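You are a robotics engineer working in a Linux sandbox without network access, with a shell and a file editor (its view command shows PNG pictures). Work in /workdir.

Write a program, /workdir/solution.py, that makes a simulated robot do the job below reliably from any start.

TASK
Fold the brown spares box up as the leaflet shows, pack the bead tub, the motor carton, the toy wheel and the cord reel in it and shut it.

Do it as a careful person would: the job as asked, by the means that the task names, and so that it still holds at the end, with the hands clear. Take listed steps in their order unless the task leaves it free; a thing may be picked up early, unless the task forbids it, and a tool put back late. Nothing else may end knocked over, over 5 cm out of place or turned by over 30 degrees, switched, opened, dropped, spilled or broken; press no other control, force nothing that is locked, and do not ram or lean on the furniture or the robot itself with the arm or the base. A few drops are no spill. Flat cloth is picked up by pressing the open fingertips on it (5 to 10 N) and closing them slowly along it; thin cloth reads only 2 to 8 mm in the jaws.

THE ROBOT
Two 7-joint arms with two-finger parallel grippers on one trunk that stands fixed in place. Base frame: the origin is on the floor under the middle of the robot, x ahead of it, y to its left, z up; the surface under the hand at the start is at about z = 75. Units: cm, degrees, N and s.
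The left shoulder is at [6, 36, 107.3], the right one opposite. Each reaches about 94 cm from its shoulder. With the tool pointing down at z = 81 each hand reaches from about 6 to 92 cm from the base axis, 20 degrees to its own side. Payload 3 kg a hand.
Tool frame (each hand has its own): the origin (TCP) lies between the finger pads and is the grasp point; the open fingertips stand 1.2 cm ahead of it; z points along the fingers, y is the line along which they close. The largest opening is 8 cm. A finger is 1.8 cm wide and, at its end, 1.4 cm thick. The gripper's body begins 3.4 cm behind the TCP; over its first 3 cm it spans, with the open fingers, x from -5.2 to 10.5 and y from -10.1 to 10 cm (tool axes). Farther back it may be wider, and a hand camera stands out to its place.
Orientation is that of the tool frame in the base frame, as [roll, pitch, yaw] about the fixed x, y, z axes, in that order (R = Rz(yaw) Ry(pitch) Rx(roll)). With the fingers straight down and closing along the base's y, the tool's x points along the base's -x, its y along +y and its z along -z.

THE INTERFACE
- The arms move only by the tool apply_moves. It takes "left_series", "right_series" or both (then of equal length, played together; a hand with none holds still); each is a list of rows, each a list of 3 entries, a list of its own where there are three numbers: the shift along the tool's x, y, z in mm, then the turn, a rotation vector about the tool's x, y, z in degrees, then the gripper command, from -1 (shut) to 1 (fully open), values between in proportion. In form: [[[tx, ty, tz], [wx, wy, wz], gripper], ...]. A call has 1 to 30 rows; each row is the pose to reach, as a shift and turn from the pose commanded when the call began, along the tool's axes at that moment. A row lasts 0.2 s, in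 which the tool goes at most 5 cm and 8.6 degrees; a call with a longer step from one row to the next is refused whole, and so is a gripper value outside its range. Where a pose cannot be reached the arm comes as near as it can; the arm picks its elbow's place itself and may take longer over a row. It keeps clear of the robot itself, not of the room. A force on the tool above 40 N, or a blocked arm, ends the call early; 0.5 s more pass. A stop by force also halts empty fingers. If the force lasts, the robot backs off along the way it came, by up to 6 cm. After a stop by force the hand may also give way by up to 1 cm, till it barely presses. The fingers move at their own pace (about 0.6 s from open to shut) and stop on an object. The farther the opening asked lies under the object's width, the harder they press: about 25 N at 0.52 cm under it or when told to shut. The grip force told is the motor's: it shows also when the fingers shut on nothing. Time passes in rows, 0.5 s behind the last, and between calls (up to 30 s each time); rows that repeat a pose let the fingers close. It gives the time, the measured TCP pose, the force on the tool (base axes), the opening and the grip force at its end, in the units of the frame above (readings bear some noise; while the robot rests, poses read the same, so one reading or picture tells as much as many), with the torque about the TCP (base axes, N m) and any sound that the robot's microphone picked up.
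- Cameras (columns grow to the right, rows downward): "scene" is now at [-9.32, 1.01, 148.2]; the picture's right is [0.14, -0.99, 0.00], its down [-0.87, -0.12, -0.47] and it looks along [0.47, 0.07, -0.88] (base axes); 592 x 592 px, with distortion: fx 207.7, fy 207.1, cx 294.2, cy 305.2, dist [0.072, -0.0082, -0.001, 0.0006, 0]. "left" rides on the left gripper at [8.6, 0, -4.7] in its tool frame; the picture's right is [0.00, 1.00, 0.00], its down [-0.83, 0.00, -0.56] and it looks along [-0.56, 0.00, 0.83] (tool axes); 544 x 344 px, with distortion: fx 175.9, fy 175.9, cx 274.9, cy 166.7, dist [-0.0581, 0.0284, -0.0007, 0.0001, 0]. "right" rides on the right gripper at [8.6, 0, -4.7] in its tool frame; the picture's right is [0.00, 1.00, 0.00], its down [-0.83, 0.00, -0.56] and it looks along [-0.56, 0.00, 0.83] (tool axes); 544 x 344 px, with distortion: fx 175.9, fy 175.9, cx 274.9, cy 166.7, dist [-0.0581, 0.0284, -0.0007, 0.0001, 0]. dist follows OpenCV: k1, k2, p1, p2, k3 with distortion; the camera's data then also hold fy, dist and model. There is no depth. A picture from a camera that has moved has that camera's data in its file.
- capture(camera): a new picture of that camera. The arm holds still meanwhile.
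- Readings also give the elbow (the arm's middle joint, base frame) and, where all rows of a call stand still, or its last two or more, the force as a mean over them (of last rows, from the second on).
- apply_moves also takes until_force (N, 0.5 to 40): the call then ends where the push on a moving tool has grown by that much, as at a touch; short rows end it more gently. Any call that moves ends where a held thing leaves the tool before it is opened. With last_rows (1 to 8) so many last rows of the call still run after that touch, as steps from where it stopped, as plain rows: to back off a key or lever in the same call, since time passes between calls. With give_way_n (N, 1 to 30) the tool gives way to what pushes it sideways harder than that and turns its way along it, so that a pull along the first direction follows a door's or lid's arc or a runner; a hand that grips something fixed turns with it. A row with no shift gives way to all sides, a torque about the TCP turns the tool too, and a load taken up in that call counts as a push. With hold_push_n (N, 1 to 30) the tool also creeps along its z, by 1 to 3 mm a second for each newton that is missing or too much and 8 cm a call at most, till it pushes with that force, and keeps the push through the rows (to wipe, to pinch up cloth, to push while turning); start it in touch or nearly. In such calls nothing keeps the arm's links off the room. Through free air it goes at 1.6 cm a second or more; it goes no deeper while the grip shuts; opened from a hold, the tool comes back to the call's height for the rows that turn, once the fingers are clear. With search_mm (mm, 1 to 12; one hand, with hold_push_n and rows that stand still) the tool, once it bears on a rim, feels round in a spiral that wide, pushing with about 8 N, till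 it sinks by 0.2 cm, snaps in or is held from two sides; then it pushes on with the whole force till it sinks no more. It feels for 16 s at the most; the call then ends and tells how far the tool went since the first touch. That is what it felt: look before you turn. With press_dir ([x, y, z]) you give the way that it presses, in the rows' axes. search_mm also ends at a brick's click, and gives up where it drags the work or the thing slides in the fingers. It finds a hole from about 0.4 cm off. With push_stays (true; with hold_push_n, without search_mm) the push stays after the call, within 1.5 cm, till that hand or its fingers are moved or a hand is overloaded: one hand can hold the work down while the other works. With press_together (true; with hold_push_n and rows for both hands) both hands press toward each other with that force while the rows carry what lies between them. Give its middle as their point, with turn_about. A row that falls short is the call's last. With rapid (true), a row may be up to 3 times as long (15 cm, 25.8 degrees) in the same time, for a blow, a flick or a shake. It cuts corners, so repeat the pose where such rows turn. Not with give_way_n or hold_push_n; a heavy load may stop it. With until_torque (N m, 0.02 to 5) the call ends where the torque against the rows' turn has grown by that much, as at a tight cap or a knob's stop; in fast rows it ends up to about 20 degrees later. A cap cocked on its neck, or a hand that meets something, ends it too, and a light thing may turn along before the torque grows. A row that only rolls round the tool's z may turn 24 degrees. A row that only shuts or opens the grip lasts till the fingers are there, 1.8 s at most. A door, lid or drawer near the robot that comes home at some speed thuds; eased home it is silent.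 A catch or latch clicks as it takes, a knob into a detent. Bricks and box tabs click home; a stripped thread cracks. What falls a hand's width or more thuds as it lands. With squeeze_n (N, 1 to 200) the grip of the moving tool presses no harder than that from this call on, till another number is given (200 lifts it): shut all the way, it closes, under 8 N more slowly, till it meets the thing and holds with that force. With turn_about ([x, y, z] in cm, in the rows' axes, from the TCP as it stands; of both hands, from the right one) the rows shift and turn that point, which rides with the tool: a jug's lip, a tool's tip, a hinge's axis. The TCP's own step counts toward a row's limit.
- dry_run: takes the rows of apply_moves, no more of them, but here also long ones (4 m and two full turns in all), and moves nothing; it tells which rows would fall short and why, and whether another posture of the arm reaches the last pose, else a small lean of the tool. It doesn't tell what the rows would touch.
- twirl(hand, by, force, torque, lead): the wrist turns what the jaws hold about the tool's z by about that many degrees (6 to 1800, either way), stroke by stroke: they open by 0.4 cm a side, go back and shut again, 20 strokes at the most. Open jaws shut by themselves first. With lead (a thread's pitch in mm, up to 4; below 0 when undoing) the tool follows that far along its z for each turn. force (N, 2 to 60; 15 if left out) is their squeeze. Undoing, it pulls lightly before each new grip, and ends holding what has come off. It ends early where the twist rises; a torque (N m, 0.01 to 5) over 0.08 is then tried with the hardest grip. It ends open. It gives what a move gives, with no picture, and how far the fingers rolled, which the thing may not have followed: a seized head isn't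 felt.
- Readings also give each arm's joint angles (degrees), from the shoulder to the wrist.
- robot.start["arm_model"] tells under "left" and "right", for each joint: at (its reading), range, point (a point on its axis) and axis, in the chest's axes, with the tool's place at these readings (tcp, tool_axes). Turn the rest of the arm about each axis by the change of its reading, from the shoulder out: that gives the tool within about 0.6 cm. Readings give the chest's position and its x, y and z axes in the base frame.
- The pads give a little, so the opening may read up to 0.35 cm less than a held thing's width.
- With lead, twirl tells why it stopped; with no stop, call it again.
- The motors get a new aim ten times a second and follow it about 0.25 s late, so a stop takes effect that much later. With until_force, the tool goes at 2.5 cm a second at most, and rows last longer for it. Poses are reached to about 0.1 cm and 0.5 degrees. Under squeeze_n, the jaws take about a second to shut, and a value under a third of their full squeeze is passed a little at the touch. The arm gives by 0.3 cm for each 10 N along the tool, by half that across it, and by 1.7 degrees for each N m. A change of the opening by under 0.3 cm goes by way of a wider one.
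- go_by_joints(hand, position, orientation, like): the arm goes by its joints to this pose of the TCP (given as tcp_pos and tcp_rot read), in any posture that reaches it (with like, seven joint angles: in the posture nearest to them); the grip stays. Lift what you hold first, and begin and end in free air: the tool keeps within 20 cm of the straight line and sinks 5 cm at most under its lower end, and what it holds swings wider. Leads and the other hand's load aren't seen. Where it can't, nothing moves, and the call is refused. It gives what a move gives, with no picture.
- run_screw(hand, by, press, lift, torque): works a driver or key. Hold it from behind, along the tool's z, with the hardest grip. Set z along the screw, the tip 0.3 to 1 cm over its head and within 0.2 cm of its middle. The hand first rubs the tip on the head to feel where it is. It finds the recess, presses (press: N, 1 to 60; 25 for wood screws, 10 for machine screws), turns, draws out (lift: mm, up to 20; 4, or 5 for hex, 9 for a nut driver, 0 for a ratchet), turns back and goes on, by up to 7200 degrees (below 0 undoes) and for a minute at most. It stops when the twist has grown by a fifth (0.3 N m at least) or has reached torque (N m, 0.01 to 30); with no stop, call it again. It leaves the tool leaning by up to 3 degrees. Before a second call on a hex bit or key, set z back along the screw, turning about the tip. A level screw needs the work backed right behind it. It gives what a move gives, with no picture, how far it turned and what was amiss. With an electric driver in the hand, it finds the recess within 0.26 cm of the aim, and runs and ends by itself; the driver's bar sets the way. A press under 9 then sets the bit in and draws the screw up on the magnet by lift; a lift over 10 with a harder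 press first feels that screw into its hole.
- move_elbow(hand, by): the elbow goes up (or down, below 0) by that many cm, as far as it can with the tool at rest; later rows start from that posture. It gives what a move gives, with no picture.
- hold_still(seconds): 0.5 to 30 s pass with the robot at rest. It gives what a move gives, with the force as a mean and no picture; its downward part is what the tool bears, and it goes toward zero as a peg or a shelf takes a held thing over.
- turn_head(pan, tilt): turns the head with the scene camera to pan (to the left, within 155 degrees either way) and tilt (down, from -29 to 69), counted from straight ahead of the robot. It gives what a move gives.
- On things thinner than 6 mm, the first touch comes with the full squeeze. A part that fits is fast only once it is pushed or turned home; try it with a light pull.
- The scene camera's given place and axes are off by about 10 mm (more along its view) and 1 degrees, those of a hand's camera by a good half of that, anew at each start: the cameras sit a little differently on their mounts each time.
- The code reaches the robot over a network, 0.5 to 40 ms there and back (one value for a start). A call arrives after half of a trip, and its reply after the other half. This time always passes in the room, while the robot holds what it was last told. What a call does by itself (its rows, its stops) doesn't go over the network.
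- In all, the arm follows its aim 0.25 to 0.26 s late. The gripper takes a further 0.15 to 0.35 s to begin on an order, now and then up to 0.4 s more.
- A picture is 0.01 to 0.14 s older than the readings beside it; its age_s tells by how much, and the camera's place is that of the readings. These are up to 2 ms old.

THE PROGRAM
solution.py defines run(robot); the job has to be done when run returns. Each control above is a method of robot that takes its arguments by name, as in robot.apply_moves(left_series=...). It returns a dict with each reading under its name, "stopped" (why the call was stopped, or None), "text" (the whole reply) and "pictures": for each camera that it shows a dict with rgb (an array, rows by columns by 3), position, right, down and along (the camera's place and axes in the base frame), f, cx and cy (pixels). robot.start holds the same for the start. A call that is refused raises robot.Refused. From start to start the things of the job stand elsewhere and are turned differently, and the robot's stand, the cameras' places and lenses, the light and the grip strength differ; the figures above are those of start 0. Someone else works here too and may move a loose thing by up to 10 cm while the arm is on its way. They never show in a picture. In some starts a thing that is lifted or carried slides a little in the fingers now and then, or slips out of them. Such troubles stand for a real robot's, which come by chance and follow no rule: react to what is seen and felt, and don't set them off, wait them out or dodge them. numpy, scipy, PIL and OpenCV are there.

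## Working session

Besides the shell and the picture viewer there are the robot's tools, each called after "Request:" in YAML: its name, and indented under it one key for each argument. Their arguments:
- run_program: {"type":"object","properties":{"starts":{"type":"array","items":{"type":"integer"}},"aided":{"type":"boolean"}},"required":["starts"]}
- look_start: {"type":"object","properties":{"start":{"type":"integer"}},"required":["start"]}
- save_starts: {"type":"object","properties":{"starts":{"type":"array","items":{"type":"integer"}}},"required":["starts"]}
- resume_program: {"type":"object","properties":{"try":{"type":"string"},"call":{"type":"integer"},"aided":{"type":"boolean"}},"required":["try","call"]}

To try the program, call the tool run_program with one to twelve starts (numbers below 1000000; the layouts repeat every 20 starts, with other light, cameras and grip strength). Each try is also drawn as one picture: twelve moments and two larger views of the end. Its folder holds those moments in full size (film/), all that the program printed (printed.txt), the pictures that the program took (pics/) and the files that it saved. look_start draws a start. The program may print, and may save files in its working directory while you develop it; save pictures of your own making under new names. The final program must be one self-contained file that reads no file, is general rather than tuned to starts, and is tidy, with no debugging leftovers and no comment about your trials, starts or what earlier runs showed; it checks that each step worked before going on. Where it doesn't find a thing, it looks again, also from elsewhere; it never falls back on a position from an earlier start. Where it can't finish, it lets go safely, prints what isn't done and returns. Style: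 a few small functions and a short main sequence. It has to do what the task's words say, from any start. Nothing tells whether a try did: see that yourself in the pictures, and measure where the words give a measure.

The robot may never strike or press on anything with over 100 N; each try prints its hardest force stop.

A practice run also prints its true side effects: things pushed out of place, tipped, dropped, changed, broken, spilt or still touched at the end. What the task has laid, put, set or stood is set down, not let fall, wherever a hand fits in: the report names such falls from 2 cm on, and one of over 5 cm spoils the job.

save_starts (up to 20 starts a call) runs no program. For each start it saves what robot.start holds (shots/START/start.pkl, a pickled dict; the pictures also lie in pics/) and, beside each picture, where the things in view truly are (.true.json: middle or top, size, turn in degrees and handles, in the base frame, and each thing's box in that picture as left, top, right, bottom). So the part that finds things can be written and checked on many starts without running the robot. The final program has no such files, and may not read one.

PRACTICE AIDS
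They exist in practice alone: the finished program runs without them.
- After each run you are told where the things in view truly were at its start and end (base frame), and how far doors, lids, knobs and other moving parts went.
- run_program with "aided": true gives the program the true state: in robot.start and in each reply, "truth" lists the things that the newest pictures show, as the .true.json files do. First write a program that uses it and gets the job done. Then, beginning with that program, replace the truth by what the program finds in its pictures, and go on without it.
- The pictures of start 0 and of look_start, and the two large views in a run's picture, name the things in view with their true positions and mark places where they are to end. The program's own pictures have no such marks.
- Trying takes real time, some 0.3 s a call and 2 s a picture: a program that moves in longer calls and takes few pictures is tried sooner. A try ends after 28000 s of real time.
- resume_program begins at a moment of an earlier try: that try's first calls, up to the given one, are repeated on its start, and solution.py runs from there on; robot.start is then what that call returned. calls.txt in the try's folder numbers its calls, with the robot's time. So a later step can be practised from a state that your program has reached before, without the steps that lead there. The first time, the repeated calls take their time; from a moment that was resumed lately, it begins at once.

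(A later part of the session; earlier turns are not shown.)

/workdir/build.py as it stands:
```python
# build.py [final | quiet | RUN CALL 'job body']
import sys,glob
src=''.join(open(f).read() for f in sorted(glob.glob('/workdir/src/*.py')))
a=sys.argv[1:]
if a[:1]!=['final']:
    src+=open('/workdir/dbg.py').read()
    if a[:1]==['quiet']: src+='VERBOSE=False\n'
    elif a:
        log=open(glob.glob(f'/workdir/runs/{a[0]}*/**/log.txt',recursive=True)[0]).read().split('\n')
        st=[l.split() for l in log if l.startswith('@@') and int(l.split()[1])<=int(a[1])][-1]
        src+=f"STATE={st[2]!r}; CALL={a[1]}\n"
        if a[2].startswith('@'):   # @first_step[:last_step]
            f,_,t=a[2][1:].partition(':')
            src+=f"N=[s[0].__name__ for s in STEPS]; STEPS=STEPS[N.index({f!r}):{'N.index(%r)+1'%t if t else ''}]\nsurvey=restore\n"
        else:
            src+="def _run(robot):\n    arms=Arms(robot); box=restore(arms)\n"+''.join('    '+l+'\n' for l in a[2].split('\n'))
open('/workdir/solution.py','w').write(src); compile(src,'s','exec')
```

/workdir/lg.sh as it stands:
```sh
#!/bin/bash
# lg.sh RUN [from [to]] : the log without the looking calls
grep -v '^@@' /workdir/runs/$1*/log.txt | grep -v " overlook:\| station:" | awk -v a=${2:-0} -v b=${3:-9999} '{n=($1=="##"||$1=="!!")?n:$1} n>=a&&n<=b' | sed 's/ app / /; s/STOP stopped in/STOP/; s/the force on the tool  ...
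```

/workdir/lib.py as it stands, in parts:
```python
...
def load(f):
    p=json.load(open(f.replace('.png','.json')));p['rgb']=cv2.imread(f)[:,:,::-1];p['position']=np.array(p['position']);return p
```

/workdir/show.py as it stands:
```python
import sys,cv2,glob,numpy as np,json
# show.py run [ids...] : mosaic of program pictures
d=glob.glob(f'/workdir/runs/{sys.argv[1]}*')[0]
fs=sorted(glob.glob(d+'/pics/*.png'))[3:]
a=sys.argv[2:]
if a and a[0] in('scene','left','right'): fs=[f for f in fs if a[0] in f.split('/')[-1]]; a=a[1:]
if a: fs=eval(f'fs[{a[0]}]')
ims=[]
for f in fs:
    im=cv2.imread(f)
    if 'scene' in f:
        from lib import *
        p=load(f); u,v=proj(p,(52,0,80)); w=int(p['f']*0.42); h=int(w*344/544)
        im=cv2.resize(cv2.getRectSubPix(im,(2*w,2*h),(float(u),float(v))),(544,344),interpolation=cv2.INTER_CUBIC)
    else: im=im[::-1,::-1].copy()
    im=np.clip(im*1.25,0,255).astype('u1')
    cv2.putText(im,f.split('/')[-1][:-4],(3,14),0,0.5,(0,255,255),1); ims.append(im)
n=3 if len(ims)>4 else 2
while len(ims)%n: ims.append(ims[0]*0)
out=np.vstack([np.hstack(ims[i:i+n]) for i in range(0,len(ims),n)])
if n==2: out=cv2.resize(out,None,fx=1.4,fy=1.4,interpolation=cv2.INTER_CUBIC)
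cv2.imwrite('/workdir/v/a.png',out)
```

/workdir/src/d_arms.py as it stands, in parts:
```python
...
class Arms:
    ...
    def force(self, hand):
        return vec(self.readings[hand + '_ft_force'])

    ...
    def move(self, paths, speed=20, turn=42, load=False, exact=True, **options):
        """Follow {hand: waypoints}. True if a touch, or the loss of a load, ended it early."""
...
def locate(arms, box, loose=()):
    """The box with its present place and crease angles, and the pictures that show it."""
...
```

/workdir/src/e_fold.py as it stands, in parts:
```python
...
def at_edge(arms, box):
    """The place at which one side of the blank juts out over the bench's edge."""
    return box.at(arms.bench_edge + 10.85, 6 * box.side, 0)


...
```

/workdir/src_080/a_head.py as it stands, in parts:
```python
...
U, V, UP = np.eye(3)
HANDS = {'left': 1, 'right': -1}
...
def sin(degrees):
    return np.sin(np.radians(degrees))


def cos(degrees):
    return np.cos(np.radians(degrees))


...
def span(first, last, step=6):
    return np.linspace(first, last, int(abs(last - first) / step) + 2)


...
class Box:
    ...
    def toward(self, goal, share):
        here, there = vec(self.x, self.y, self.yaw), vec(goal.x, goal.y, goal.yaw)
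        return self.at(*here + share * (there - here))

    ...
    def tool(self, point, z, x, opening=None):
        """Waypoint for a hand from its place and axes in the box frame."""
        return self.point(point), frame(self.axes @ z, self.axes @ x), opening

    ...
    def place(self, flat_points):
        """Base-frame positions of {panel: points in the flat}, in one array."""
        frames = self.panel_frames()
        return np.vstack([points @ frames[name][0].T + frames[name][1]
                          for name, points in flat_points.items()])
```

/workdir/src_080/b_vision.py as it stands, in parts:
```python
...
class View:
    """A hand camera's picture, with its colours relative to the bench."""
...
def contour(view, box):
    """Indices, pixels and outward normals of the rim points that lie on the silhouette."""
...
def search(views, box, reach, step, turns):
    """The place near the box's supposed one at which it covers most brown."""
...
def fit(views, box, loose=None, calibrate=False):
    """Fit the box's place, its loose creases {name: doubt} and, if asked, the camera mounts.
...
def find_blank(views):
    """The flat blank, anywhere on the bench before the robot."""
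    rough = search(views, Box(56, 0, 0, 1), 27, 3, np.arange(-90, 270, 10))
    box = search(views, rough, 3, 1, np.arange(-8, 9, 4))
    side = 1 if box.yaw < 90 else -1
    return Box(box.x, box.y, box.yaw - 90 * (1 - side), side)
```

Request:
run_program:
  starts: [101,103,105,106,107,122]
  aided: true

```text
start 101: the program ran to its end; ended at 833 s after 496 calls; force stops 0; side effects: none; picture: runs/086_start101/film.png
truly, at the start (base frame, cm): brown spares box middle [58.5, 2.8, 75.1], turned -167.0 degrees; bead tub middle [57.1, 37.4, 76.3], turned 128.0 degrees; brown spares box inside top [58.5, 2.6, 75.3], turned -167.0 degrees; motor carton middle [52.3, 29.3, 76.3], turned -76.0 degrees; toy wheel middle [57.1, -35.9, 76.0], turned -91.0 degrees; cord reel middle [44.0, -15.3, 76.3], turned -11.0 degrees; brown spares box inner wall middle [54.8, 19.1, 75.1], turned to -0.0 degrees (shut 90.0, open 0.0); brown spares box wall top middle [55.5, 16.3, 75.1], turned to -0.0 degrees (shut 90.0, open 0.0); brown spares box front wall middle [56.1, 13.3, 75.1], turned to -0.0 degrees (shut 90.0, open 0.0); brown spares box left front ear middle [67.2, 15.7, 75.1], turned to -0.0 degrees (shut 90.0, open 0.0); brown spares box right front ear middle [45.1, 10.8, 75.1], turned to -0.0 degrees (shut 90.0, open 0.0); brown spares box right lid wing middle [53.1, -20.4, 75.1], turned to 0.0 degrees (shut 90.0, open 0.0); brown spares box lid middle [63.0, -17.9, 75.1], turned to 0.0 degrees (shut 90.0, open 0.0); brown spares box lid flap middle [65.2, -27.5, 75.1], turned to 0.0 degrees (shut 90.0, open 0.0); brown spares box right back ear middle [49.8, -10.2, 75.1], turned to 0.0 degrees (shut 90.0, open 0.0); brown spares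 box left side middle [69.5, 5.2, 75.1], turned to -0.0 degrees (shut 90.0, open 0.0)
truly, at the end (base frame, cm): brown spares box middle [54.9, 0.1, 75.1], turned 180.0 degrees; brown spares box wall top middle [55.0, 7.9, 80.5], turned to 74.4 degrees (shut 90.0, open 0.0); brown spares box inner wall middle [55.0, 7.6, 78.0], turned to 104.5 degrees (shut 90.0, open 0.0); brown spares box lid flap middle [54.9, 7.1, 78.1], turned to 86.9 degrees (shut 90.0, open 0.0); brown spares box front wall middle [55.0, 8.3, 77.8], turned to 89.7 degrees (shut 90.0, open 0.0); brown spares box right front ear middle [49.2, 7.9, 77.8], turned to 89.6 degrees (shut 90.0, open 0.0); brown spares box lid middle [54.9, -0.6, 80.4], turned to 92.9 degrees (shut 90.0, open 0.0); brown spares box right lid wing middle [47.0, -0.3, 78.3], turned to 98.5 degrees (shut 90.0, open 0.0); brown spares box right side middle [46.3, 0.1, 77.8], turned to 89.6 degrees (shut 90.0, open 0.0); brown spares box back wall middle [54.9, -8.2, 77.8], turned to 87.7 degrees (shut 90.0, open 0.0); brown spares box left side middle [63.6, 0.1, 77.8], turned to 89.4 degrees (shut 90.0, open 0.0); brown spares box right back ear middle [49.2, -7.7, 77.8], turned to 89.5 degrees (shut 90.0, open 0.0); leaflet middle [91.8, -1.5, 88.3], turned -72.0 degrees
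truly, parts that move: brown spares box inner wall turns from 90 (shut) to 0 (open) degrees: -0 at the start, -0 to 123.3 on the way, 104.5 at the end; brown spares box wall top turns from 90 (shut) to 0 (open) degrees: -0 at the start, -0.2 to 79.6 on the way, 74.4 at the end; brown spares box front wall turns from 90 (shut) to 0 (open) degrees: -0 at the start, -0.2 to 90.5 on the way, 89.7 at the end; brown spares box left front ear turns from 90 (shut) to 0 (open) degrees: -0 at the start, -10.8 to 150.3 on the way, 89.6 at the end; brown spares box right front ear turns from 90 (shut) to 0 (open) degrees: -0 at the start, -24.8 to 150.5 on the way, 89.6 at the end; brown spares box right lid wing turns from 90 (shut) to 0 (open) degrees: 0 at the start, 0 to 172 on the way, 98.5 at the end; brown spares box lid turns from 90 (shut) to 0 (open) degrees: 0 at the start, -0.9 to 92.9 on the way, 92.9 at the end; brown spares box lid flap turns from 90 (shut) to 0 (open) degrees: 0 at the start, 0 to 108.5 on the way, 86.9 at the end

start 103: the program ran to its end; ended at 822 s after 483 calls; force stops 0; side effects: none; picture: runs/086_start103/film.png
truly, at the start (base frame, cm): brown spares box middle [51.9, 2.8, 75.1], turned -168.0 degrees; bead tub middle [42.1, 30.0, 76.3], turned -67.0 degrees; brown spares box inside top [52.0, 2.7, 75.3], turned -168.0 degrees; motor carton middle [64.4, 30.9, 76.3], turned 81.0 degrees; toy wheel middle [42.1, -33.9, 76.0], turned 33.0 degrees; cord reel middle [56.6, -47.5, 76.3], turned -112.0 degrees; brown spares box left front ear middle [60.7, 15.8, 75.1], turned to -0.0 degrees (shut 90.0, open 0.0); brown spares box wall top middle [49.0, 16.3, 75.1], turned to -0.0 degrees (shut 90.0,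 open 0.0); brown spares box inner wall middle [48.3, 19.2, 75.1], turned to -0.0 degrees (shut 90.0, open 0.0); brown spares box front wall middle [49.6, 13.4, 75.1], turned to -0.0 degrees (shut 90.0, open 0.0); brown spares box lid flap middle [58.6, -27.4, 75.1], turned to 0.0 degrees (shut 90.0, open 0.0); brown spares box left side middle [63.0, 5.3, 75.1], turned to -0.0 degrees (shut 90.0, open 0.0); brown spares box left lid wing middle [66.6, -15.9, 75.1], turned to 0.0 degrees (shut 90.0, open 0.0); brown spares box lid middle [56.5, -17.8, 75.1], turned to 0.0 degrees (shut 90.0, open 0.0); brown spares box right front ear middle [38.6, 10.9, 75.1], turned to -0.0 degrees (shut 90.0, open 0.0); brown spares box right lid wing middle [46.6, -20.4, 75.1], turned to 0.0 degrees (shut 90.0, open 0.0)
truly, at the end (base frame, cm): brown spares box middle [50.4, 0.1, 75.1], turned -180.0 degrees; brown spares box wall top middle [50.3, 7.9, 80.6], turned to 72.6 degrees (shut 90.0, open 0.0); brown spares box lid flap middle [50.3, 7.1, 78.3], turned to 87.5 degrees (shut 90.0, open 0.0); brown spares box inner wall middle [50.3, 7.5, 78.0], turned to 106.3 degrees (shut 90.0, open 0.0); brown spares box front wall middle [50.3, 8.2, 77.8], turned to 89.8 degrees (shut 90.0, open 0.0); brown spares box right front ear middle [44.6, 7.9, 77.8], turned to 89.6 degrees (shut 90.0, open 0.0); brown spares box lid middle [50.4, -0.7, 80.5], turned to 92.3 degrees (shut 90.0, open 0.0); brown spares box right lid wing middle [42.5, -0.3, 78.4], turned to 98.6 degrees (shut 90.0, open 0.0); brown spares box right side middle [41.7, 0.0, 77.8], turned to 89.8 degrees (shut 90.0, open 0.0); brown spares box back wall middle [50.4, -8.2, 77.8], turned to 87.7 degrees (shut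 90.0, open 0.0); brown spares box left side middle [59.0, 0.1, 77.8], turned to 89.3 degrees (shut 90.0, open 0.0); brown spares box right back ear middle [44.6, -7.8, 77.8], turned to 89.5 degrees (shut 90.0, open 0.0); leaflet middle [87.5, -3.0, 88.3], turned -90.0 degrees
truly, parts that move: brown spares box left front ear turns from 90 (shut) to 0 (open) degrees: -0 at the start, -10.3 to 149.6 on the way, 89.6 at the end; brown spares box wall top turns from 90 (shut) to 0 (open) degrees: -0 at the start, -0.2 to 80 on the way, 72.6 at the end; brown spares box inner wall turns from 90 (shut) to 0 (open) degrees: -0 at the start, -0 to 123.5 on the way, 106.3 at the end; brown spares box front wall turns from 90 (shut) to 0 (open) degrees: -0 at the start, -1.2 to 90.5 on the way, 89.8 at the end; brown spares box lid flap turns from 90 (shut) to 0 (open) degrees: 0 at the start, 0 to 112 on the way, 87.5 at the end; brown spares box left side turns from 90 (shut) to 0 (open) degrees: -0 at the start, -0.1 to 141.1 on the way, 89.3 at the end; brown spares box left lid wing turns from 90 (shut) to 0 (open) degrees: 0 at the start, 0 to 172 on the way, 98.8 at the end; brown spares box lid turns from 90 (shut) to 0 (open) degrees: 0 at the start, -1.1 to 92.3 on the way, 92.3 at the end

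start 105: the program ran to its end; ended at 787 s after 464 calls; force stops 0; side effects: none; picture: runs/086_start105/film.png
truly, at the start (base frame, cm): brown spares box middle [49.7, -3.9, 75.1], turned -162.0 degrees; bead tub middle [48.1, 18.6, 76.3], turned 165.0 degrees; brown spares box inside top [49.8, -4.1, 75.3], turned -162.0 degrees; motor carton middle [46.7, 26.1, 76.3], turned 7.0 degrees; toy wheel middle [49.6, -47.7, 76.0], turned -60.0 degrees; cord reel middle [43.7, -38.6, 76.3], turned -106.0 degrees; brown spares box front wall middle [46.3, 6.3, 75.1], turned to -0.0 degrees (shut 90.0, open 0.0); brown spares box wall top middle [45.4, 9.2, 75.1], turned to -0.0 degrees (shut 90.0, open 0.0); brown spares box inner wall middle [44.5, 12.0, 75.1], turned to -0.0 degrees (shut 90.0, open 0.0); brown spares box left front ear middle [57.1, 9.8, 75.1], turned to -0.0 degrees (shut 90.0, open 0.0); brown spares box right front ear middle [35.6, 2.7, 75.1], turned to -0.0 degrees (shut 90.0, open 0.0); brown spares box left side middle [60.5, -0.4, 75.1], turned to -0.0 degrees (shut 90.0, open 0.0); brown spares box right side middle [39.0, -7.5, 75.1], turned to 0.0 degrees (shut 90.0, open 0.0); brown spares box lid flap middle [59.5, -33.3, 75.1], turned to 0.0 degrees (shut 90.0, open 0.0); brown spares box right lid wing middle [46.8, -27.5, 75.1], turned to 0.0 degrees (shut 90.0, open 0.0); brown spares box lid middle [56.4, -24.0, 75.1], turned to 0.0 degrees (shut 90.0, open 0.0)
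truly, at the end (base frame, cm): brown spares box middle [50.4, 0.0, 75.1], turned 180.0 degrees; brown spares box wall top middle [50.4, 7.8, 80.6], turned to 72.4 degrees (shut 90.0, open 0.0); brown spares box inner wall middle [50.4, 7.4, 78.0], turned to 106.5 degrees (shut 90.0, open 0.0); brown spares box front wall middle [50.4, 8.1, 77.8], turned to 89.8 degrees (shut 90.0, open 0.0); brown spares box lid flap middle [50.4, 7.0, 78.0], turned to 86.6 degrees (shut 90.0, open 0.0); brown spares box right front ear middle [44.6, 7.8, 77.8], turned to 89.6 degrees (shut 90.0, open 0.0); brown spares box lid middle [50.4, -0.7, 80.3], turned to 93.2 degrees (shut 90.0, open 0.0); brown spares box right lid wing middle [42.5, -0.4, 78.3], turned to 98.7 degrees (shut 90.0, open 0.0); brown spares box right side middle [41.7, 0.0, 77.8], turned to 89.5 degrees (shut 90.0, open 0.0); brown spares box left side middle [59.0, 0.0, 77.8], turned to 89.4 degrees (shut 90.0, open 0.0); brown spares box back wall middle [50.3, -8.3, 77.8], turned to 87.7 degrees (shut 90.0, open 0.0); brown spares box right back ear middle [44.6, -7.9, 77.8], turned to 89.5 degrees (shut 90.0, open 0.0); leaflet middle [81.9, -22.3, 88.3], turned -103.0 degrees
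truly, parts that move: brown spares box front wall turns from 90 (shut) to 0 (open) degrees: -0 at the start, -0.4 to 90.5 on the way, 89.8 at the end; brown spares box wall top turns from 90 (shut) to 0 (open) degrees: -0 at the start, -0.2 to 79.6 on the way, 72.4 at the end; brown spares box inner wall turns from 90 (shut) to 0 (open) degrees: -0 at the start, -0 to 125.3 on the way, 106.5 at the end; brown spares box left front ear turns from 90 (shut) to 0 (open) degrees: -0 at the start, -11 to 149.8 on the way, 89.6 at the end; brown spares box right front ear turns from 90 (shut) to 0 (open) degrees: -0 at the start, -23.9 to 149.8 on the way, 89.6 at the end; brown spares box left side turns from 90 (shut) to 0 (open) degrees: -0 at the start, -0.1 to 141.5 on the way, 89.4 at the end; brown spares box right side turns from 90 (shut) to 0 (open) degrees: 0 at the start, -0.5 to 144.8 on the way, 89.5 at the end; brown spares box lid flap turns from 90 (shut) to 0 (open) degrees: 0 at the start, 0 to 109.6 on the way, 86.6 at the end

start 106: the program ran to its end; ended at 823 s after 463 calls; force stops 0; side effects: none; picture: runs/086_start106/film.png
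truly, at the start (base frame, cm): brown spares box middle [54.5, -4.3, 75.1], turned 1.0 degrees; bead tub middle [41.4, 32.3, 76.3], turned 101.0 degrees; brown spares box inside top [54.5, -4.1, 75.3], turned 1.0 degrees; motor carton middle [52.9, 41.8, 76.3], turned -71.0 degrees; toy wheel middle [65.0, -50.5, 76.0], turned 40.0 degrees; cord reel middle [43.4, -37.8, 76.3], turned 60.0 degrees; brown spares box inner wall middle [54.9, -21.0, 75.1], turned to -0.0 degrees (shut 90.0, open 0.0); brown spares box wall top middle [54.8, -18.1, 75.1], turned to -0.0 degrees (shut 90.0, open 0.0); brown spares box front wall middle [54.7, -15.1, 75.1], turned to -0.0 degrees (shut 90.0, open 0.0); brown spares box right front ear middle [66.0, -14.8, 75.1], turned to -0.0 degrees (shut 90.0, open 0.0); brown spares box lid middle [53.9, 16.8, 75.1], turned to 0.0 degrees (shut 90.0, open 0.0); brown spares box left lid wing middle [43.7, 16.9, 75.1], turned to 0.0 degrees (shut 90.0, open 0.0); brown spares box back wall middle [54.2, 6.5, 75.1], turned to -0.0 degrees (shut 90.0, open 0.0); brown spares box left back ear middle [42.9, 6.2, 75.1], turned to 0.0 degrees (shut 90.0, open 0.0); brown spares box left front ear middle [43.4, -15.3, 75.1], turned to -0.0 degrees (shut 90.0, open 0.0); brown spares box lid flap middle [53.7, 26.7, 75.1], turned to 0.0 degrees (shut 90.0, open 0.0)
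truly, at the end (base frame, cm): brown spares box middle [50.3, 0.0, 75.1], turned 1.0 degrees; brown spares box wall top middle [50.4, -7.8, 80.6], turned to 72.9 degrees (shut 90.0, open 0.0); brown spares box inner wall middle [50.4, -7.4, 78.0], turned to 106.0 degrees (shut 90.0, open 0.0); brown spares box front wall middle [50.4, -8.1, 77.8], turned to 89.7 degrees (shut 90.0, open 0.0); brown spares box lid flap middle [50.4, -7.0, 78.0], turned to 86.5 degrees (shut 90.0, open 0.0); brown spares box left front ear middle [44.6, -7.9, 77.8], turned to 89.6 degrees (shut 90.0, open 0.0); brown spares box lid middle [50.3, 0.7, 80.3], turned to 93.3 degrees (shut 90.0, open 0.0); brown spares box left lid wing middle [42.4, 0.4, 78.3], turned to 98.8 degrees (shut 90.0, open 0.0); brown spares box left side middle [41.6, -0.1, 77.8], turned to 89.6 degrees (shut 90.0, open 0.0); brown spares box back wall middle [50.2, 8.3, 77.8], turned to 87.7 degrees (shut 90.0, open 0.0); brown spares box right side middle [59.0, 0.1, 77.8], turned to 89.5 degrees (shut 90.0, open 0.0); brown spares box left back ear middle [44.5, 7.8, 77.8], turned to 89.5 degrees (shut 90.0, open 0.0); leaflet middle [87.4, -9.8, 88.3], turned -106.0 degrees
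truly, parts that move: brown spares box inner wall turns from 90 (shut) to 0 (open) degrees: -0 at the start, -0 to 124.7 on the way, 106 at the end; brown spares box wall top turns from 90 (shut) to 0 (open) degrees: -0 at the start, -0.2 to 79.8 on the way, 72.9 at the end; brown spares box front wall turns from 90 (shut) to 0 (open) degrees: -0 at the start, -1 to 90.5 on the way, 89.7 at the end; brown spares box right front ear turns from 90 (shut) to 0 (open) degrees: -0 at the start, -12.9 to 149.2 on the way, 89.6 at the end; brown spares box lid turns from 90 (shut) to 0 (open) degrees: 0 at the start, -1.1 to 93.3 on the way, 93.3 at the end; brown spares box left lid wing turns from 90 (shut) to 0 (open) degrees: 0 at the start, 0 to 172 on the way, 98.8 at the end; brown spares box back wall turns from 90 (shut) to 0 (open) degrees: -0 at the start, -0.4 to 90.5 on the way, 87.7 at the end; brown spares box left back ear turns from 90 (shut) to 0 (open) degrees: 0 at the start, -21.8 to 150.9 on the way, 89.5 at the end

start 107: the program ran to its end; ended at 56 s after 50 calls; force stops 0; side effects: none; picture: runs/086_start107/film.png
truly, at the start (base frame, cm): brown spares box middle [66.9, 10.7, 75.1], turned 151.0 degrees; bead tub middle [56.2, 40.5, 76.3], turned 101.0 degrees; brown spares box inside top [66.8, 10.5, 75.3], turned 151.0 degrees; motor carton middle [68.2, 35.6, 76.3], turned -102.0 degrees; toy wheel middle [68.1, -34.4, 76.0], turned -16.0 degrees; cord reel middle [73.5, -24.9, 76.3], turned -109.0 degrees; brown spares box lid flap middle [51.8, -16.4, 75.1], turned to 0.0 degrees (shut 90.0, open 0.0); brown spares box right front ear middle [62.2, 25.6, 75.1], turned to -0.0 degrees (shut 90.0, open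 0.0); brown spares box lid middle [56.6, -7.8, 75.1], turned to 0.0 degrees (shut 90.0, open 0.0); brown spares box left lid wing middle [65.3, -13.1, 75.1], turned to 0.0 degrees (shut 90.0, open 0.0); brown spares box right lid wing middle [47.5, -3.1, 75.1], turned to 0.0 degrees (shut 90.0, open 0.0); brown spares box right side middle [57.0, 16.2, 75.1], turned to -0.0 degrees (shut 90.0, open 0.0); brown spares box back wall middle [61.6, 1.2, 75.1], turned to -0.0 degrees (shut 90.0, open 0.0); brown spares box inner wall middle [75.0, 25.3, 75.1], turned to -0.0 degrees (shut 90.0, open 0.0); brown spares box wall top middle [73.6, 22.7, 75.1], turned to -0.0 degrees (shut 90.0, open 0.0); brown spares box front wall middle [72.1, 20.1, 75.1], turned to -0.0 degrees (shut 90.0, open 0.0)
truly, at the end (base frame, cm): brown spares box middle [66.9, 10.7, 75.1], turned 151.0 degrees; bead tub middle [56.2, 40.5, 76.3], turned 101.0 degrees; brown spares box inside top [66.8, 10.5, 75.3], turned 151.0 degrees; motor carton middle [68.2, 35.6, 76.3], turned -102.0 degrees; toy wheel middle [68.1, -34.4, 76.0], turned -16.0 degrees; cord reel middle [73.5, -24.9, 76.3], turned -109.0 degrees; brown spares box right side middle [57.0, 16.2, 75.1], turned to -0.0 degrees (shut 90.0, open 0.0); brown spares box lid middle [56.6, -7.8, 75.1], turned to 0.0 degrees (shut 90.0, open 0.0); brown spares box right front ear middle [62.2, 25.6, 75.1], turned to -0.0 degrees (shut 90.0, open 0.0); brown spares box lid flap middle [51.8, -16.4, 75.1], turned to 0.0 degrees (shut 90.0, open 0.0); brown spares box left lid wing middle [65.3, -13.1, 75.1], turned to 0.0 degrees (shut 90.0, open 0.0); brown spares box front wall middle [72.1, 20.1, 75.1], turned to -0.0 degrees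 (shut 90.0, open 0.0); brown spares box right lid wing middle [47.5, -3.1, 75.1], turned to 0.0 degrees (shut 90.0, open 0.0); brown spares box back wall middle [61.6, 1.2, 75.1], turned to -0.0 degrees (shut 90.0, open 0.0); brown spares box wall top middle [73.6, 22.7, 75.1], turned to -0.0 degrees (shut 90.0, open 0.0); brown spares box right back ear middle [51.7, 6.8, 75.1], turned to 0.0 degrees (shut 90.0, open 0.0)
truly, parts that move: brown spares box lid flap turns from 90 (shut) to 0 (open) degrees: 0 at the start, 0 to 0 on the way, 0 at the end; brown spares box right front ear turns from 90 (shut) to 0 (open) degrees: -0 at the start, -0 to -0 on the way, -0 at the end; brown spares box lid turns from 90 (shut) to 0 (open) degrees: 0 at the start, 0 to 0 on the way, 0 at the end; brown spares box left lid wing turns from 90 (shut) to 0 (open) degrees: 0 at the start, 0 to 0 on the way, 0 at the end; brown spares box right lid wing turns from 90 (shut) to 0 (open) degrees: 0 at the start, 0 to 0 on the way, 0 at the end; brown spares box right side turns from 90 (shut) to 0 (open) degrees: -0 at the start, -0 to -0 on the way, -0 at the end; brown spares box back wall turns from 90 (shut) to 0 (open) degrees: -0 at the start, -0 to -0 on the way, -0 at the end; brown spares box inner wall turns from 90 (shut) to 0 (open) degrees: -0 at the start, -0 to -0 on the way, -0 at the end
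45 !! the flat box was not found
Stopped because the flat box was not found. Not done: clear bench, start far crease, raise near side, raise far side, fold front ears, fold back ears, raise front, roll front, raise back, fold flap, turn lid to robot, fold wings, pack, turn lid aside, shut lid

start 122: the program ran to its end; ended at 864 s after 515 calls; force stops 1, the hardest at 40 N; side effects: none; picture: runs/086_start122/film.png
truly, at the start (base frame, cm): brown spares box middle [46.9, 4.8, 75.1], turned -170.0 degrees; bead tub middle [47.3, 42.4, 76.3], turned 158.0 degrees; brown spares box inside top [47.0, 4.7, 75.3], turned -170.0 degrees; motor carton middle [33.0, 35.8, 76.3], turned 28.0 degrees; toy wheel middle [36.8, -35.5, 76.0], turned -29.0 degrees; cord reel middle [55.2, -36.4, 76.3], turned -41.0 degrees; brown spares box left lid wing middle [60.7, -14.6, 75.1], turned to 0.0 degrees (shut 90.0, open 0.0); brown spares box lid flap middle [52.2, -25.7, 75.1], turned to 0.0 degrees (shut 90.0, open 0.0); brown spares box lid middle [50.5, -16.0, 75.1], turned to 0.0 degrees (shut 90.0, open 0.0); leaflet middle [74.2, 9.6, 88.3], turned -92.0 degrees; brown spares box left front ear middle [56.2, 17.4, 75.1], turned to -0.0 degrees (shut 90.0, open 0.0); brown spares box inner wall middle [44.1, 21.4, 75.1], turned to -0.0 degrees (shut 90.0, open 0.0); brown spares box left back ear middle [59.9, -3.8, 75.1], turned to 0.0 degrees (shut 90.0, open 0.0); brown spares box wall top middle [44.6, 18.5, 75.1], turned to -0.0 degrees (shut 90.0, open 0.0); brown spares box back wall middle [48.8, -5.8, 75.1], turned to -0.0 degrees (shut 90.0, open 0.0); brown spares box right lid wing middle [40.5, -18.1, 75.1], turned to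 0.0 degrees (shut 90.0, open 0.0)
truly, at the end (base frame, cm): brown spares box middle [40.3, 0.1, 75.1], turned 180.0 degrees; brown spares box wall top middle [40.3, 7.9, 80.5], turned to 75.6 degrees (shut 90.0, open 0.0); brown spares box lid flap middle [40.3, 7.1, 78.2], turned to 87.3 degrees (shut 90.0, open 0.0); brown spares box inner wall middle [40.3, 7.6, 78.0], turned to 103.4 degrees (shut 90.0, open 0.0); brown spares box front wall middle [40.3, 8.3, 77.8], turned to 89.7 degrees (shut 90.0, open 0.0); brown spares box right front ear middle [34.5, 7.9, 77.8], turned to 89.6 degrees (shut 90.0, open 0.0); brown spares box lid middle [40.3, -0.6, 80.4], turned to 92.5 degrees (shut 90.0, open 0.0); brown spares box right lid wing middle [32.4, -0.3, 78.4], turned to 98.4 degrees (shut 90.0, open 0.0); brown spares box right side middle [31.6, 0.1, 77.8], turned to 89.3 degrees (shut 90.0, open 0.0); brown spares box left side middle [49.0, 0.1, 77.8], turned to 89.3 degrees (shut 90.0, open 0.0); brown spares box back wall middle [40.3, -8.2, 77.8], turned to 87.7 degrees (shut 90.0, open 0.0); brown spares box right back ear middle [34.5, -7.8, 77.8], turned to 89.6 degrees (shut 90.0, open 0.0); leaflet middle [75.5, 9.6, 88.3], turned -90.0 degrees
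truly, parts that move: brown spares box left lid wing turns from 90 (shut) to 0 (open) degrees: 0 at the start, 0 to 172 on the way, 97.8 at the end; brown spares box lid flap turns from 90 (shut) to 0 (open) degrees: 0 at the start, 0 to 111.2 on the way, 87.3 at the end; brown spares box lid turns from 90 (shut) to 0 (open) degrees: 0 at the start, -1.1 to 92.5 on the way, 92.5 at the end; brown spares box left front ear turns from 90 (shut) to 0 (open) degrees: -0 at the start, -13.8 to 150 on the way, 89.6 at the end; brown spares box inner wall turns from 90 (shut) to 0 (open) degrees: -0 at the start, -0 to 123.4 on the way, 103.4 at the end; brown spares box left back ear turns from 90 (shut) to 0 (open) degrees: 0 at the start, -14 to 149.3 on the way, 89.8 at the end; brown spares box wall top turns from 90 (shut) to 0 (open) degrees: -0 at the start, -0.2 to 81.2 on the way, 75.6 at the end; brown spares box back wall turns from 90 (shut) to 0 (open) degrees: -0 at the start, -0.6 to 88.2 on the way, 87.7 at the end
207 fold_ears:658 app L[ -0. -16.9 1.5]f2w7.98   STOP stopped in row 5 (left hand): the force on the tool passed its limit at 40 N (the readings are from after the  [16,19,2,154,-7,7,-63]
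207 !! a hand met something
```

```bash
cd /workdir && grep -v '^@@' runs/086_start122/log.txt | grep "LEAF\|STEP" | sed 's/ app / /; s/  */ /g' | cut -c1-200; W=200 ./lg.sh 086_start122 198 222 | grep -v vote; ls runs/086_start107/pics | head -30; python3 show.py 086_start107 0:6
```

```text
1 overlook:478 L[ 60.2 32.5 108.3]f1w8.02 R[ 61.6 -22.2 109. ]f1w8.01 BW=-0 FL=0 IW=-0 LBE=0 LEAF=[74.2,9.6] LFE=-0 LID=0 LW=0 RW=0 WT=-0 box=[46.9,4.8,75.1],-170,0 carton=[33.0,35.8,76.3],0 reel=[55.
## STEP clear_bench from 15
## STEP start_far_crease from 118
120 lay_at_edge:588 L[-16.3 4.1 2.1]f2w7.96 R[16.4 4. 2.2]f1w7.95 LEAF=[75.5,9.6] [17,46,13,98,-15,37,49] [28,22,18,148,-31,13,66]
## STEP raise_near_side from 149
## STEP raise_far_side from 164
## STEP fold_front_ears from 179
## STEP fold_back_ears from 204
## STEP raise_front from 249
## STEP roll_front from 265
## STEP raise_back from 292
## STEP fold_flap from 310
## STEP turn_lid_to_robot from 327
## STEP fold_wings from 339
## STEP pack from 369
## STEP turn_lid_aside from 485
## STEP shut_lid from 497
198 fold_ears:676 L[-4.1 -7.9 9.8]f1w2.96 [30,12,-2,143,0,25,28]
## 204 at [43.9 5.6 2.3] e[ 0. -0. 0.3] sh0.86 RBE3/-7
## STEP fold_back_ears from 204
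205 fold_ears:657 L[ 0.1 -17. 9.2]f0w7.99 R[-0. 14. 15.2]f1w7.96 [14,3,6,157,-1,20,-67] [22,4,14,142,-1,34,-56]
206 fold_ears:658 L[ -0.1 -17. 2.3]f1w7.99 [16,18,3,154,-6,8,-63]
207 fold_ears:658 L[ -0. -16.9 1.5]f2w7.98 STOP row 5 (left hand): the force on the tool passed its limit at 40 N (the readings are from after the [16,19,2,154,-7,7,-63]
!! a hand met something
208 let_go:524 L[ -0. -16.9 1.5]f1w7.99 [16,19,2,154,-7,7,-63]
209 let_go:525 L[ -0. -17.1 6.5]f1w7.99 [13,9,6,156,-4,15,-65]
210 let_go:524 R[-0. 14. 15.2]f1w7.96 [22,4,14,142,-1,34,-56]
211 let_go:525 R[-0.1 14. 20.1]f1w7.96 [22,-2,14,141,1,41,-57]
212 let_go:527 L[ 0.1 -16.8 21.9]f1w7.99 R[ 0. 13.9 21.9]f1w7.96 [13,-17,7,154,3,43,-70] [22,-4,14,140,2,44,-58]
## 218 at [43.9 5.6 2.3] e[-0. -0. 0.3] sh0.90 RBE88/-7
## 224 at [43.9 5.6 2.3] e[-0. -0. 0.3] sh0.89 RBE3/-7
000_left.json
000_left.png
000_right.json
000_right.png
000_scene.json
000_scene.png
005_left.json
005_left.png
006_right.json
006_right.png
012_left.json
012_left.png
013_right.json
013_right.png
016_left.json
016_left.png
017_right.json
017_right.png
023_left.json
023_left.png
024_right.json
024_right.png
030_left.json
030_left.png
031_right.json
031_right.png
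033_left.json
033_left.png
034_right.json
034_right.png
```

View /workdir/v/a.png

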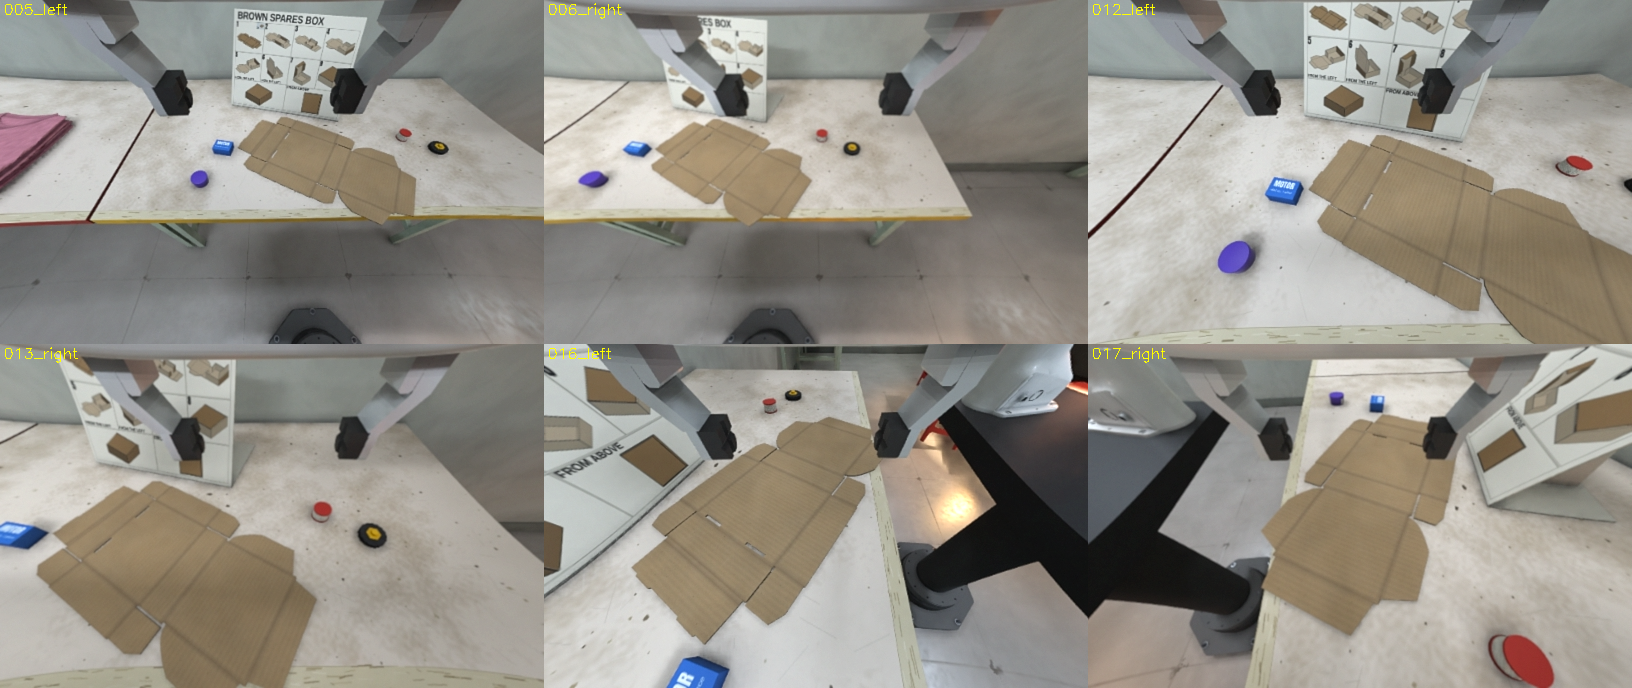

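```bash
cd /workdir && cat > t9.py <<'EOF'
import sys,glob,json,cv2,numpy as np
exec(''.join(open(f).read() for f in sorted(glob.glob('/workdir/src/*.py'))))
np.set_printoptions(precision=2,suppress=True)
def pic(f):
    p=json.load(open(f[:-4]+'.json')); 
    p={k:(np.array(v,float) if isinstance(v,list) else v) for k,v in p.items()}
    p['rgb']=cv2.imread(f)[...,::-1]; return p
def views_of(run,sl):
    fs=sorted(glob.glob(f'/workdir/runs/{run}/pics/*.png'))[3:]
    tints={}; out=[]
    for i,f in enumerate(fs):
        if i>=2 and i not in range(len(fs))[sl]: continue
        h='left' if 'left' in f else 'right'
        v=View(pic(f),h,tints.get(h)); tints[h]=v.bench_tint
        if i in range(len(fs))[sl]: out.append(v)
    return out
def draw(views,box,name='a'):
    ims=[]
    for v in views:
        im=np.dstack([v.brown*255]*3).astype('u1').copy()
        if box:
            for p in contour(v,box)[1]: cv2.circle(im,tuple(int(round(x)) for x in p),1,(0,0,255),-1)
        ims.append(im[::-1,::-1])
    while len(ims)%3: ims.append(ims[0]*0)
    cv2.imwrite(f'/workdir/v/{name}.png',np.vstack([np.hstack(ims[i:i+3]) for i in range(0,len(ims),3)]))
if __name__=='__main__':
    vs=views_of(sys.argv[1],slice(0,6))
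    b=find_blank(vs[:2]); print(b.x,b.y,b.yaw,b.side,[v.bench_tint for v in vs[:2]])
    b,sh=fit(vs,b,calibrate=True); print(b.x,b.y,b.yaw,sh,vs[0].mount,vs[1].mount)
    draw(vs,b)
EOF
python3 t9.py 086_start107
```

```text
60.0 -1.0 -30 -1 [array([-0.,  0.], dtype=float32), array([0.03, 0.08], dtype=float32)]
59.76577662472248 -1.10438653645547 -31.286035405266052 0.39060092449922956 [-0.1  -0.33  0.1  -0.26 -0.44  0.27] [-0.01 -0.21 -0.43 -0.28  0.4   0.14]
```

View /workdir/v/a.png

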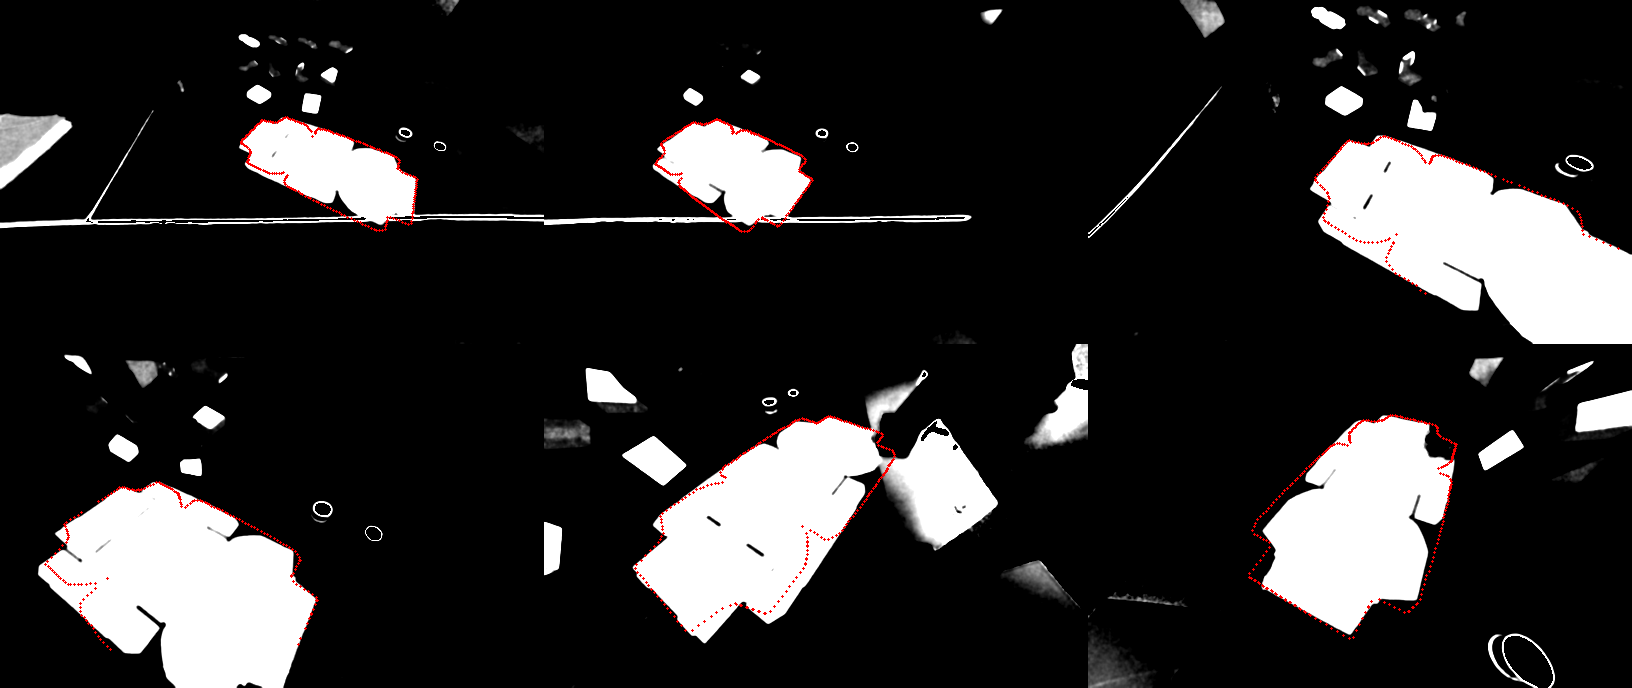

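```bash
cd /workdir && python3 - <<'EOF'
import json,glob,numpy as np
edges=json.load(open('edges.json')); print(edges)
for s in range(20):
    T={}
    for f in glob.glob(f'shots/{s}/pics/*.true.json'):
        for t in json.load(open(f))['things']: T[t['name']]=t
    b=T['brown spares box']; l=T.get('leaflet')
    if not l: print(s,'no leaflet',b['centre'],b['yaw']); continue
    a=np.radians((b['yaw']+90)%180-90); side=1 if abs(b['yaw'])>90 else -1
    ex=np.array([np.cos(a),np.sin(a)]); ev=-side*np.array([-np.sin(a),np.cos(a)])
    c=np.array(b['centre'][:2])
    la=np.radians(l['yaw']+90); ln=np.array([np.cos(la),np.sin(la)]); lt=np.array([-ln[1],ln[0]])
    out=[]
    for (du,dv) in ((16.4,0),(16.4,8),(21.6,2),(21.6,6)):
        p=c+du*ex+dv*ev-np.array(l['centre'][:2]); out.append(f"{-p@ln-9.5:5.1f}/{p@lt:4.0f}")
    print(s,b['centre'][:2],b['yaw'],l['centre'][:2],l['yaw'],l['size'],*out)
EOF
```

```text
{'0': [-0.008196285189126268, 30.94187223888293], '1': [-0.005594055374593005, 42.74783794788266], '2': [0.011975680784754215, 25.58047820977872], '3': [-0.0018882602545970866, 34.85048090523331], '4': [-0.011771792019238168, 40.43658182471982], '5': [0.018546706860161633, 35.75910341991195], '6': [-0.009603841536614399, 37.13839615846331], '7': [-0.008323089175655033, 43.34022139988768], '8': [-0.011285193482731598, 34.73346069157871], '9': [-0.006521879367809689, 41.2985506934737], '10': [0.015546928156893647, 32.97573344006397], '11': [0.006975364401560022, 36.594731677273565], '12': [-0.015760961810466455, 28.699578500707183], '13': [0.017671068427370536, 43.59767106842724], '14': [-0.02016864002423545, 36.48025296003629], '15': [-0.006799519807922985, 34.549200480192006], '16': [0.022290516206482126, 43.35429051620635], '17': [0.010330298796309992, 32.80959393902571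], '18': [-0.00787280822294309, 44.085436156763485], '19': [0.00640816326530615, 24.871428571428538]}
0 no leaflet [47.1, 7.1, 75.1] -147.0
1 no leaflet [58.5, 2.8, 75.1] -167.0
2 [46.9, 4.8] -170.0 [74.2, 9.6] -92.0 [42.0, 19.3, 26.5]   1.6/  -2  -0.1/ -10  -3.9/  -3  -4.8/  -7
3 [51.9, 2.8] -168.0 [87.5, -3.0] -90.0 [42.0, 19.3, 26.5]  10.1/   9   8.4/   1   4.6/   8   3.7/   4
4 no leaflet [57.9, -7.1, 75.1] 162.0
5 no leaflet [49.7, -3.9, 75.1] -162.0
6 no leaflet [54.5, -4.3, 75.1] 1.0
7 no leaflet [66.9, 10.7, 75.1] 151.0
8 no leaflet [50.3, -0.7, 75.1] -162.0
9 no leaflet [54.7, -4.1, 75.1] -19.0
10 no leaflet [58.1, 2.8, 75.1] -171.0
11 no leaflet [55.9, -7.4, 75.1] -18.0
12 [49.7, 8.2] 175.0 [79.8, -4.1] -86.0 [42.0, 19.3, 26.5]   3.5/  12   4.7/   4  -1.4/   9  -0.7/   5
13 no leaflet [64.6, 3.9, 75.1] -164.0
14 no leaflet [53.2, 8.8, 75.1] 134.0
15 no leaflet [56.1, -0.8, 75.1] -12.0
16 no leaflet [63.4, 2.2, 75.1] 167.0
17 [45.9, 17.2] 169.0 [77.3, 9.5] -87.0 [42.0, 19.3, 26.5]   5.5/   5   7.5/  -2   1.0/   2   1.9/  -2
18 no leaflet [62.2, 15.9, 75.1] 132.0
19 [43.0, 5.1] 178.0 [73.6, 10.3] -100.0 [42.0, 19.3, 26.5]   3.5/  -8   2.4/ -16  -1.9/  -9  -2.5/ -13
```

```bash
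cd /workdir && cat > t10.py <<'EOF'
import json,glob,numpy as np,re,os
L={}
for f in glob.glob('runs/*/pics/*.true.json')+glob.glob('shots/*/pics/*.true.json'):
    m=re.search(r'start(\d+)/|shots/(\d+)/',f); s=int(m[1] or m[2])%20
    if s in L and 'shots' not in f: continue
    for t in json.load(open(f))['things']:
        if t['name']=='leaflet': L[s]=(t['centre'][:2],t['yaw'])
L.setdefault(1,([91.8,-1.5],-72)); L.setdefault(5,([81.9,-22.3],-103)); L.setdefault(6,([87.4,-9.8],-106))
for f in glob.glob('runs/*/log.txt'):
    s=int(re.search(r'start(\d+)/',f)[1])%20
    m=re.search(r'LEAF=\[([-\d.]+),([-\d.]+)\]',open(f).read())
    if m: L.setdefault(s,([float(m[1]),float(m[2])],-90))
for s in range(20):
    T={}
    for f in glob.glob(f'shots/{s}/pics/*.true.json'):
        for t in json.load(open(f))['things']: T[t['name']]=t
    b=T['brown spares box']
    if s not in L: print(s,'no leaflet',b['centre'],b['yaw']); continue
    lc,ly=L[s]
    a=np.radians((b['yaw']+90)%180-90); side=1 if abs(b['yaw'])>90 else -1
    ex=np.array([np.cos(a),np.sin(a)]); ev=-side*np.array([-np.sin(a),np.cos(a)])
    c=np.array(b['centre'][:2])
    la=np.radians(ly+90); ln=np.array([np.cos(la),np.sin(la)]); lt=np.array([-ln[1],ln[0]])
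    out=[]
    for (du,dv) in ((13.95,-13),(12.6,26),(16.4,0),(16.4,8),(21.6,2),(21.6,6)):
        p=c+du*ex+dv*ev-np.array(lc); out.append(f"{-p@ln-9.65:5.1f}/{p@lt:4.0f}")
    print(s,b['centre'][:2],b['yaw'],lc,ly,*out)
EOF
python3 t10.py
```

```text
0 no leaflet [47.1, 7.1, 75.1] -147.0
1 [58.5, 2.8] -167.0 [91.8, -1.5] -72   5.7/  26  10.4/ -13   4.4/  13   5.1/   5  -0.7/  11  -0.3/   7
2 [46.9, 4.8] -170.0 [74.2, 9.6] -92.0   6.5/  10  -0.3/ -29   1.4/  -2  -0.2/ -10  -4.1/  -3  -4.9/  -7
3 [51.9, 2.8] -168.0 [87.5, -3.0] -90.0  15.0/  21   8.2/ -17   9.9/   9   8.2/   1   4.4/   8   3.6/   4
4 no leaflet [57.9, -7.1, 75.1] 162.0
5 [49.7, -3.9] -162.0 [81.9, -22.3] -103  20.6/  29   1.7/  -5  11.8/  19   7.7/  12   6.3/  20   4.3/  17
6 [54.5, -4.3] 1.0 [87.4, -9.8] -106   6.4/ -12  19.0/  25   7.8/   1  10.1/   9   3.4/   4   4.6/   8
7 no leaflet [66.9, 10.7, 75.1] 151.0
8 no leaflet [50.3, -0.7, 75.1] -162.0
9 no leaflet [54.7, -4.1, 75.1] -19.0
10 no leaflet [58.1, 2.8, 75.1] -171.0
11 no leaflet [55.9, -7.4, 75.1] -18.0
12 [49.7, 8.2] 175.0 [79.8, -4.1] -86.0   3.7/  25  11.1/ -13   3.3/  12   4.6/   4  -1.5/   9  -0.9/   5
13 no leaflet [64.6, 3.9, 75.1] -164.0
14 no leaflet [53.2, 8.8, 75.1] 134.0
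15 no leaflet [56.1, -0.8, 75.1] -12.0
16 no leaflet [63.4, 2.2, 75.1] 167.0
17 [45.9, 17.2] 169.0 [77.3, 9.5] -87.0   4.6/  19  15.4/ -19   5.4/   5   7.3/  -2   0.8/   2   1.8/  -2
18 no leaflet [62.2, 15.9, 75.1] 132.0
19 [43.0, 5.1] 178.0 [73.6, 10.3] -100.0   7.6/   4   3.5/ -34   3.3/  -8   2.2/ -16  -2.1/  -9  -2.6/ -13
```

```bash
cd /workdir && grep -n -i "drag\|slide" steps_old.py steps.py e?.py core.py | head -20; grep -n -A22 "^def drag\|^def slide" steps_old.py | head -60
```

```text
(no output)
```

```bash
cd /workdir && cat > /tmp/b.txt <<'EOF'
goal=at_edge(arms,box)
def on(place,z): return {box.front_hand:[place.tool((0,-12,z+1.2),-UP,U,4)], box.lid_hand:[place.tool((0,22,z+1.2),-UP,U,4)]}
def st(t): print(t, [ (arms.force(h)).round(1) for h in HANDS], LOG.T['brown spares box']['centre'],LOG.T['brown spares box']['yaw'])
arms.move(on(box,10)); arms.move(on(box,1)); arms.move(on(box,0.05),speed=1.5); st('down')
for k in span(0,1,0.15)[1:]:
    p=box.toward(goal,k); arms.move(on(p,0.05),speed=6,turn=20); st((round(p.x,1),round(p.y,1),round(p.yaw,1)))
arms.move(on(goal,2),speed=4); st('up')
locate(arms,goal)
EOF
python3 build.py 086_start122 118 "$(cat /tmp/b.txt)"
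```

```text
(no output)
```

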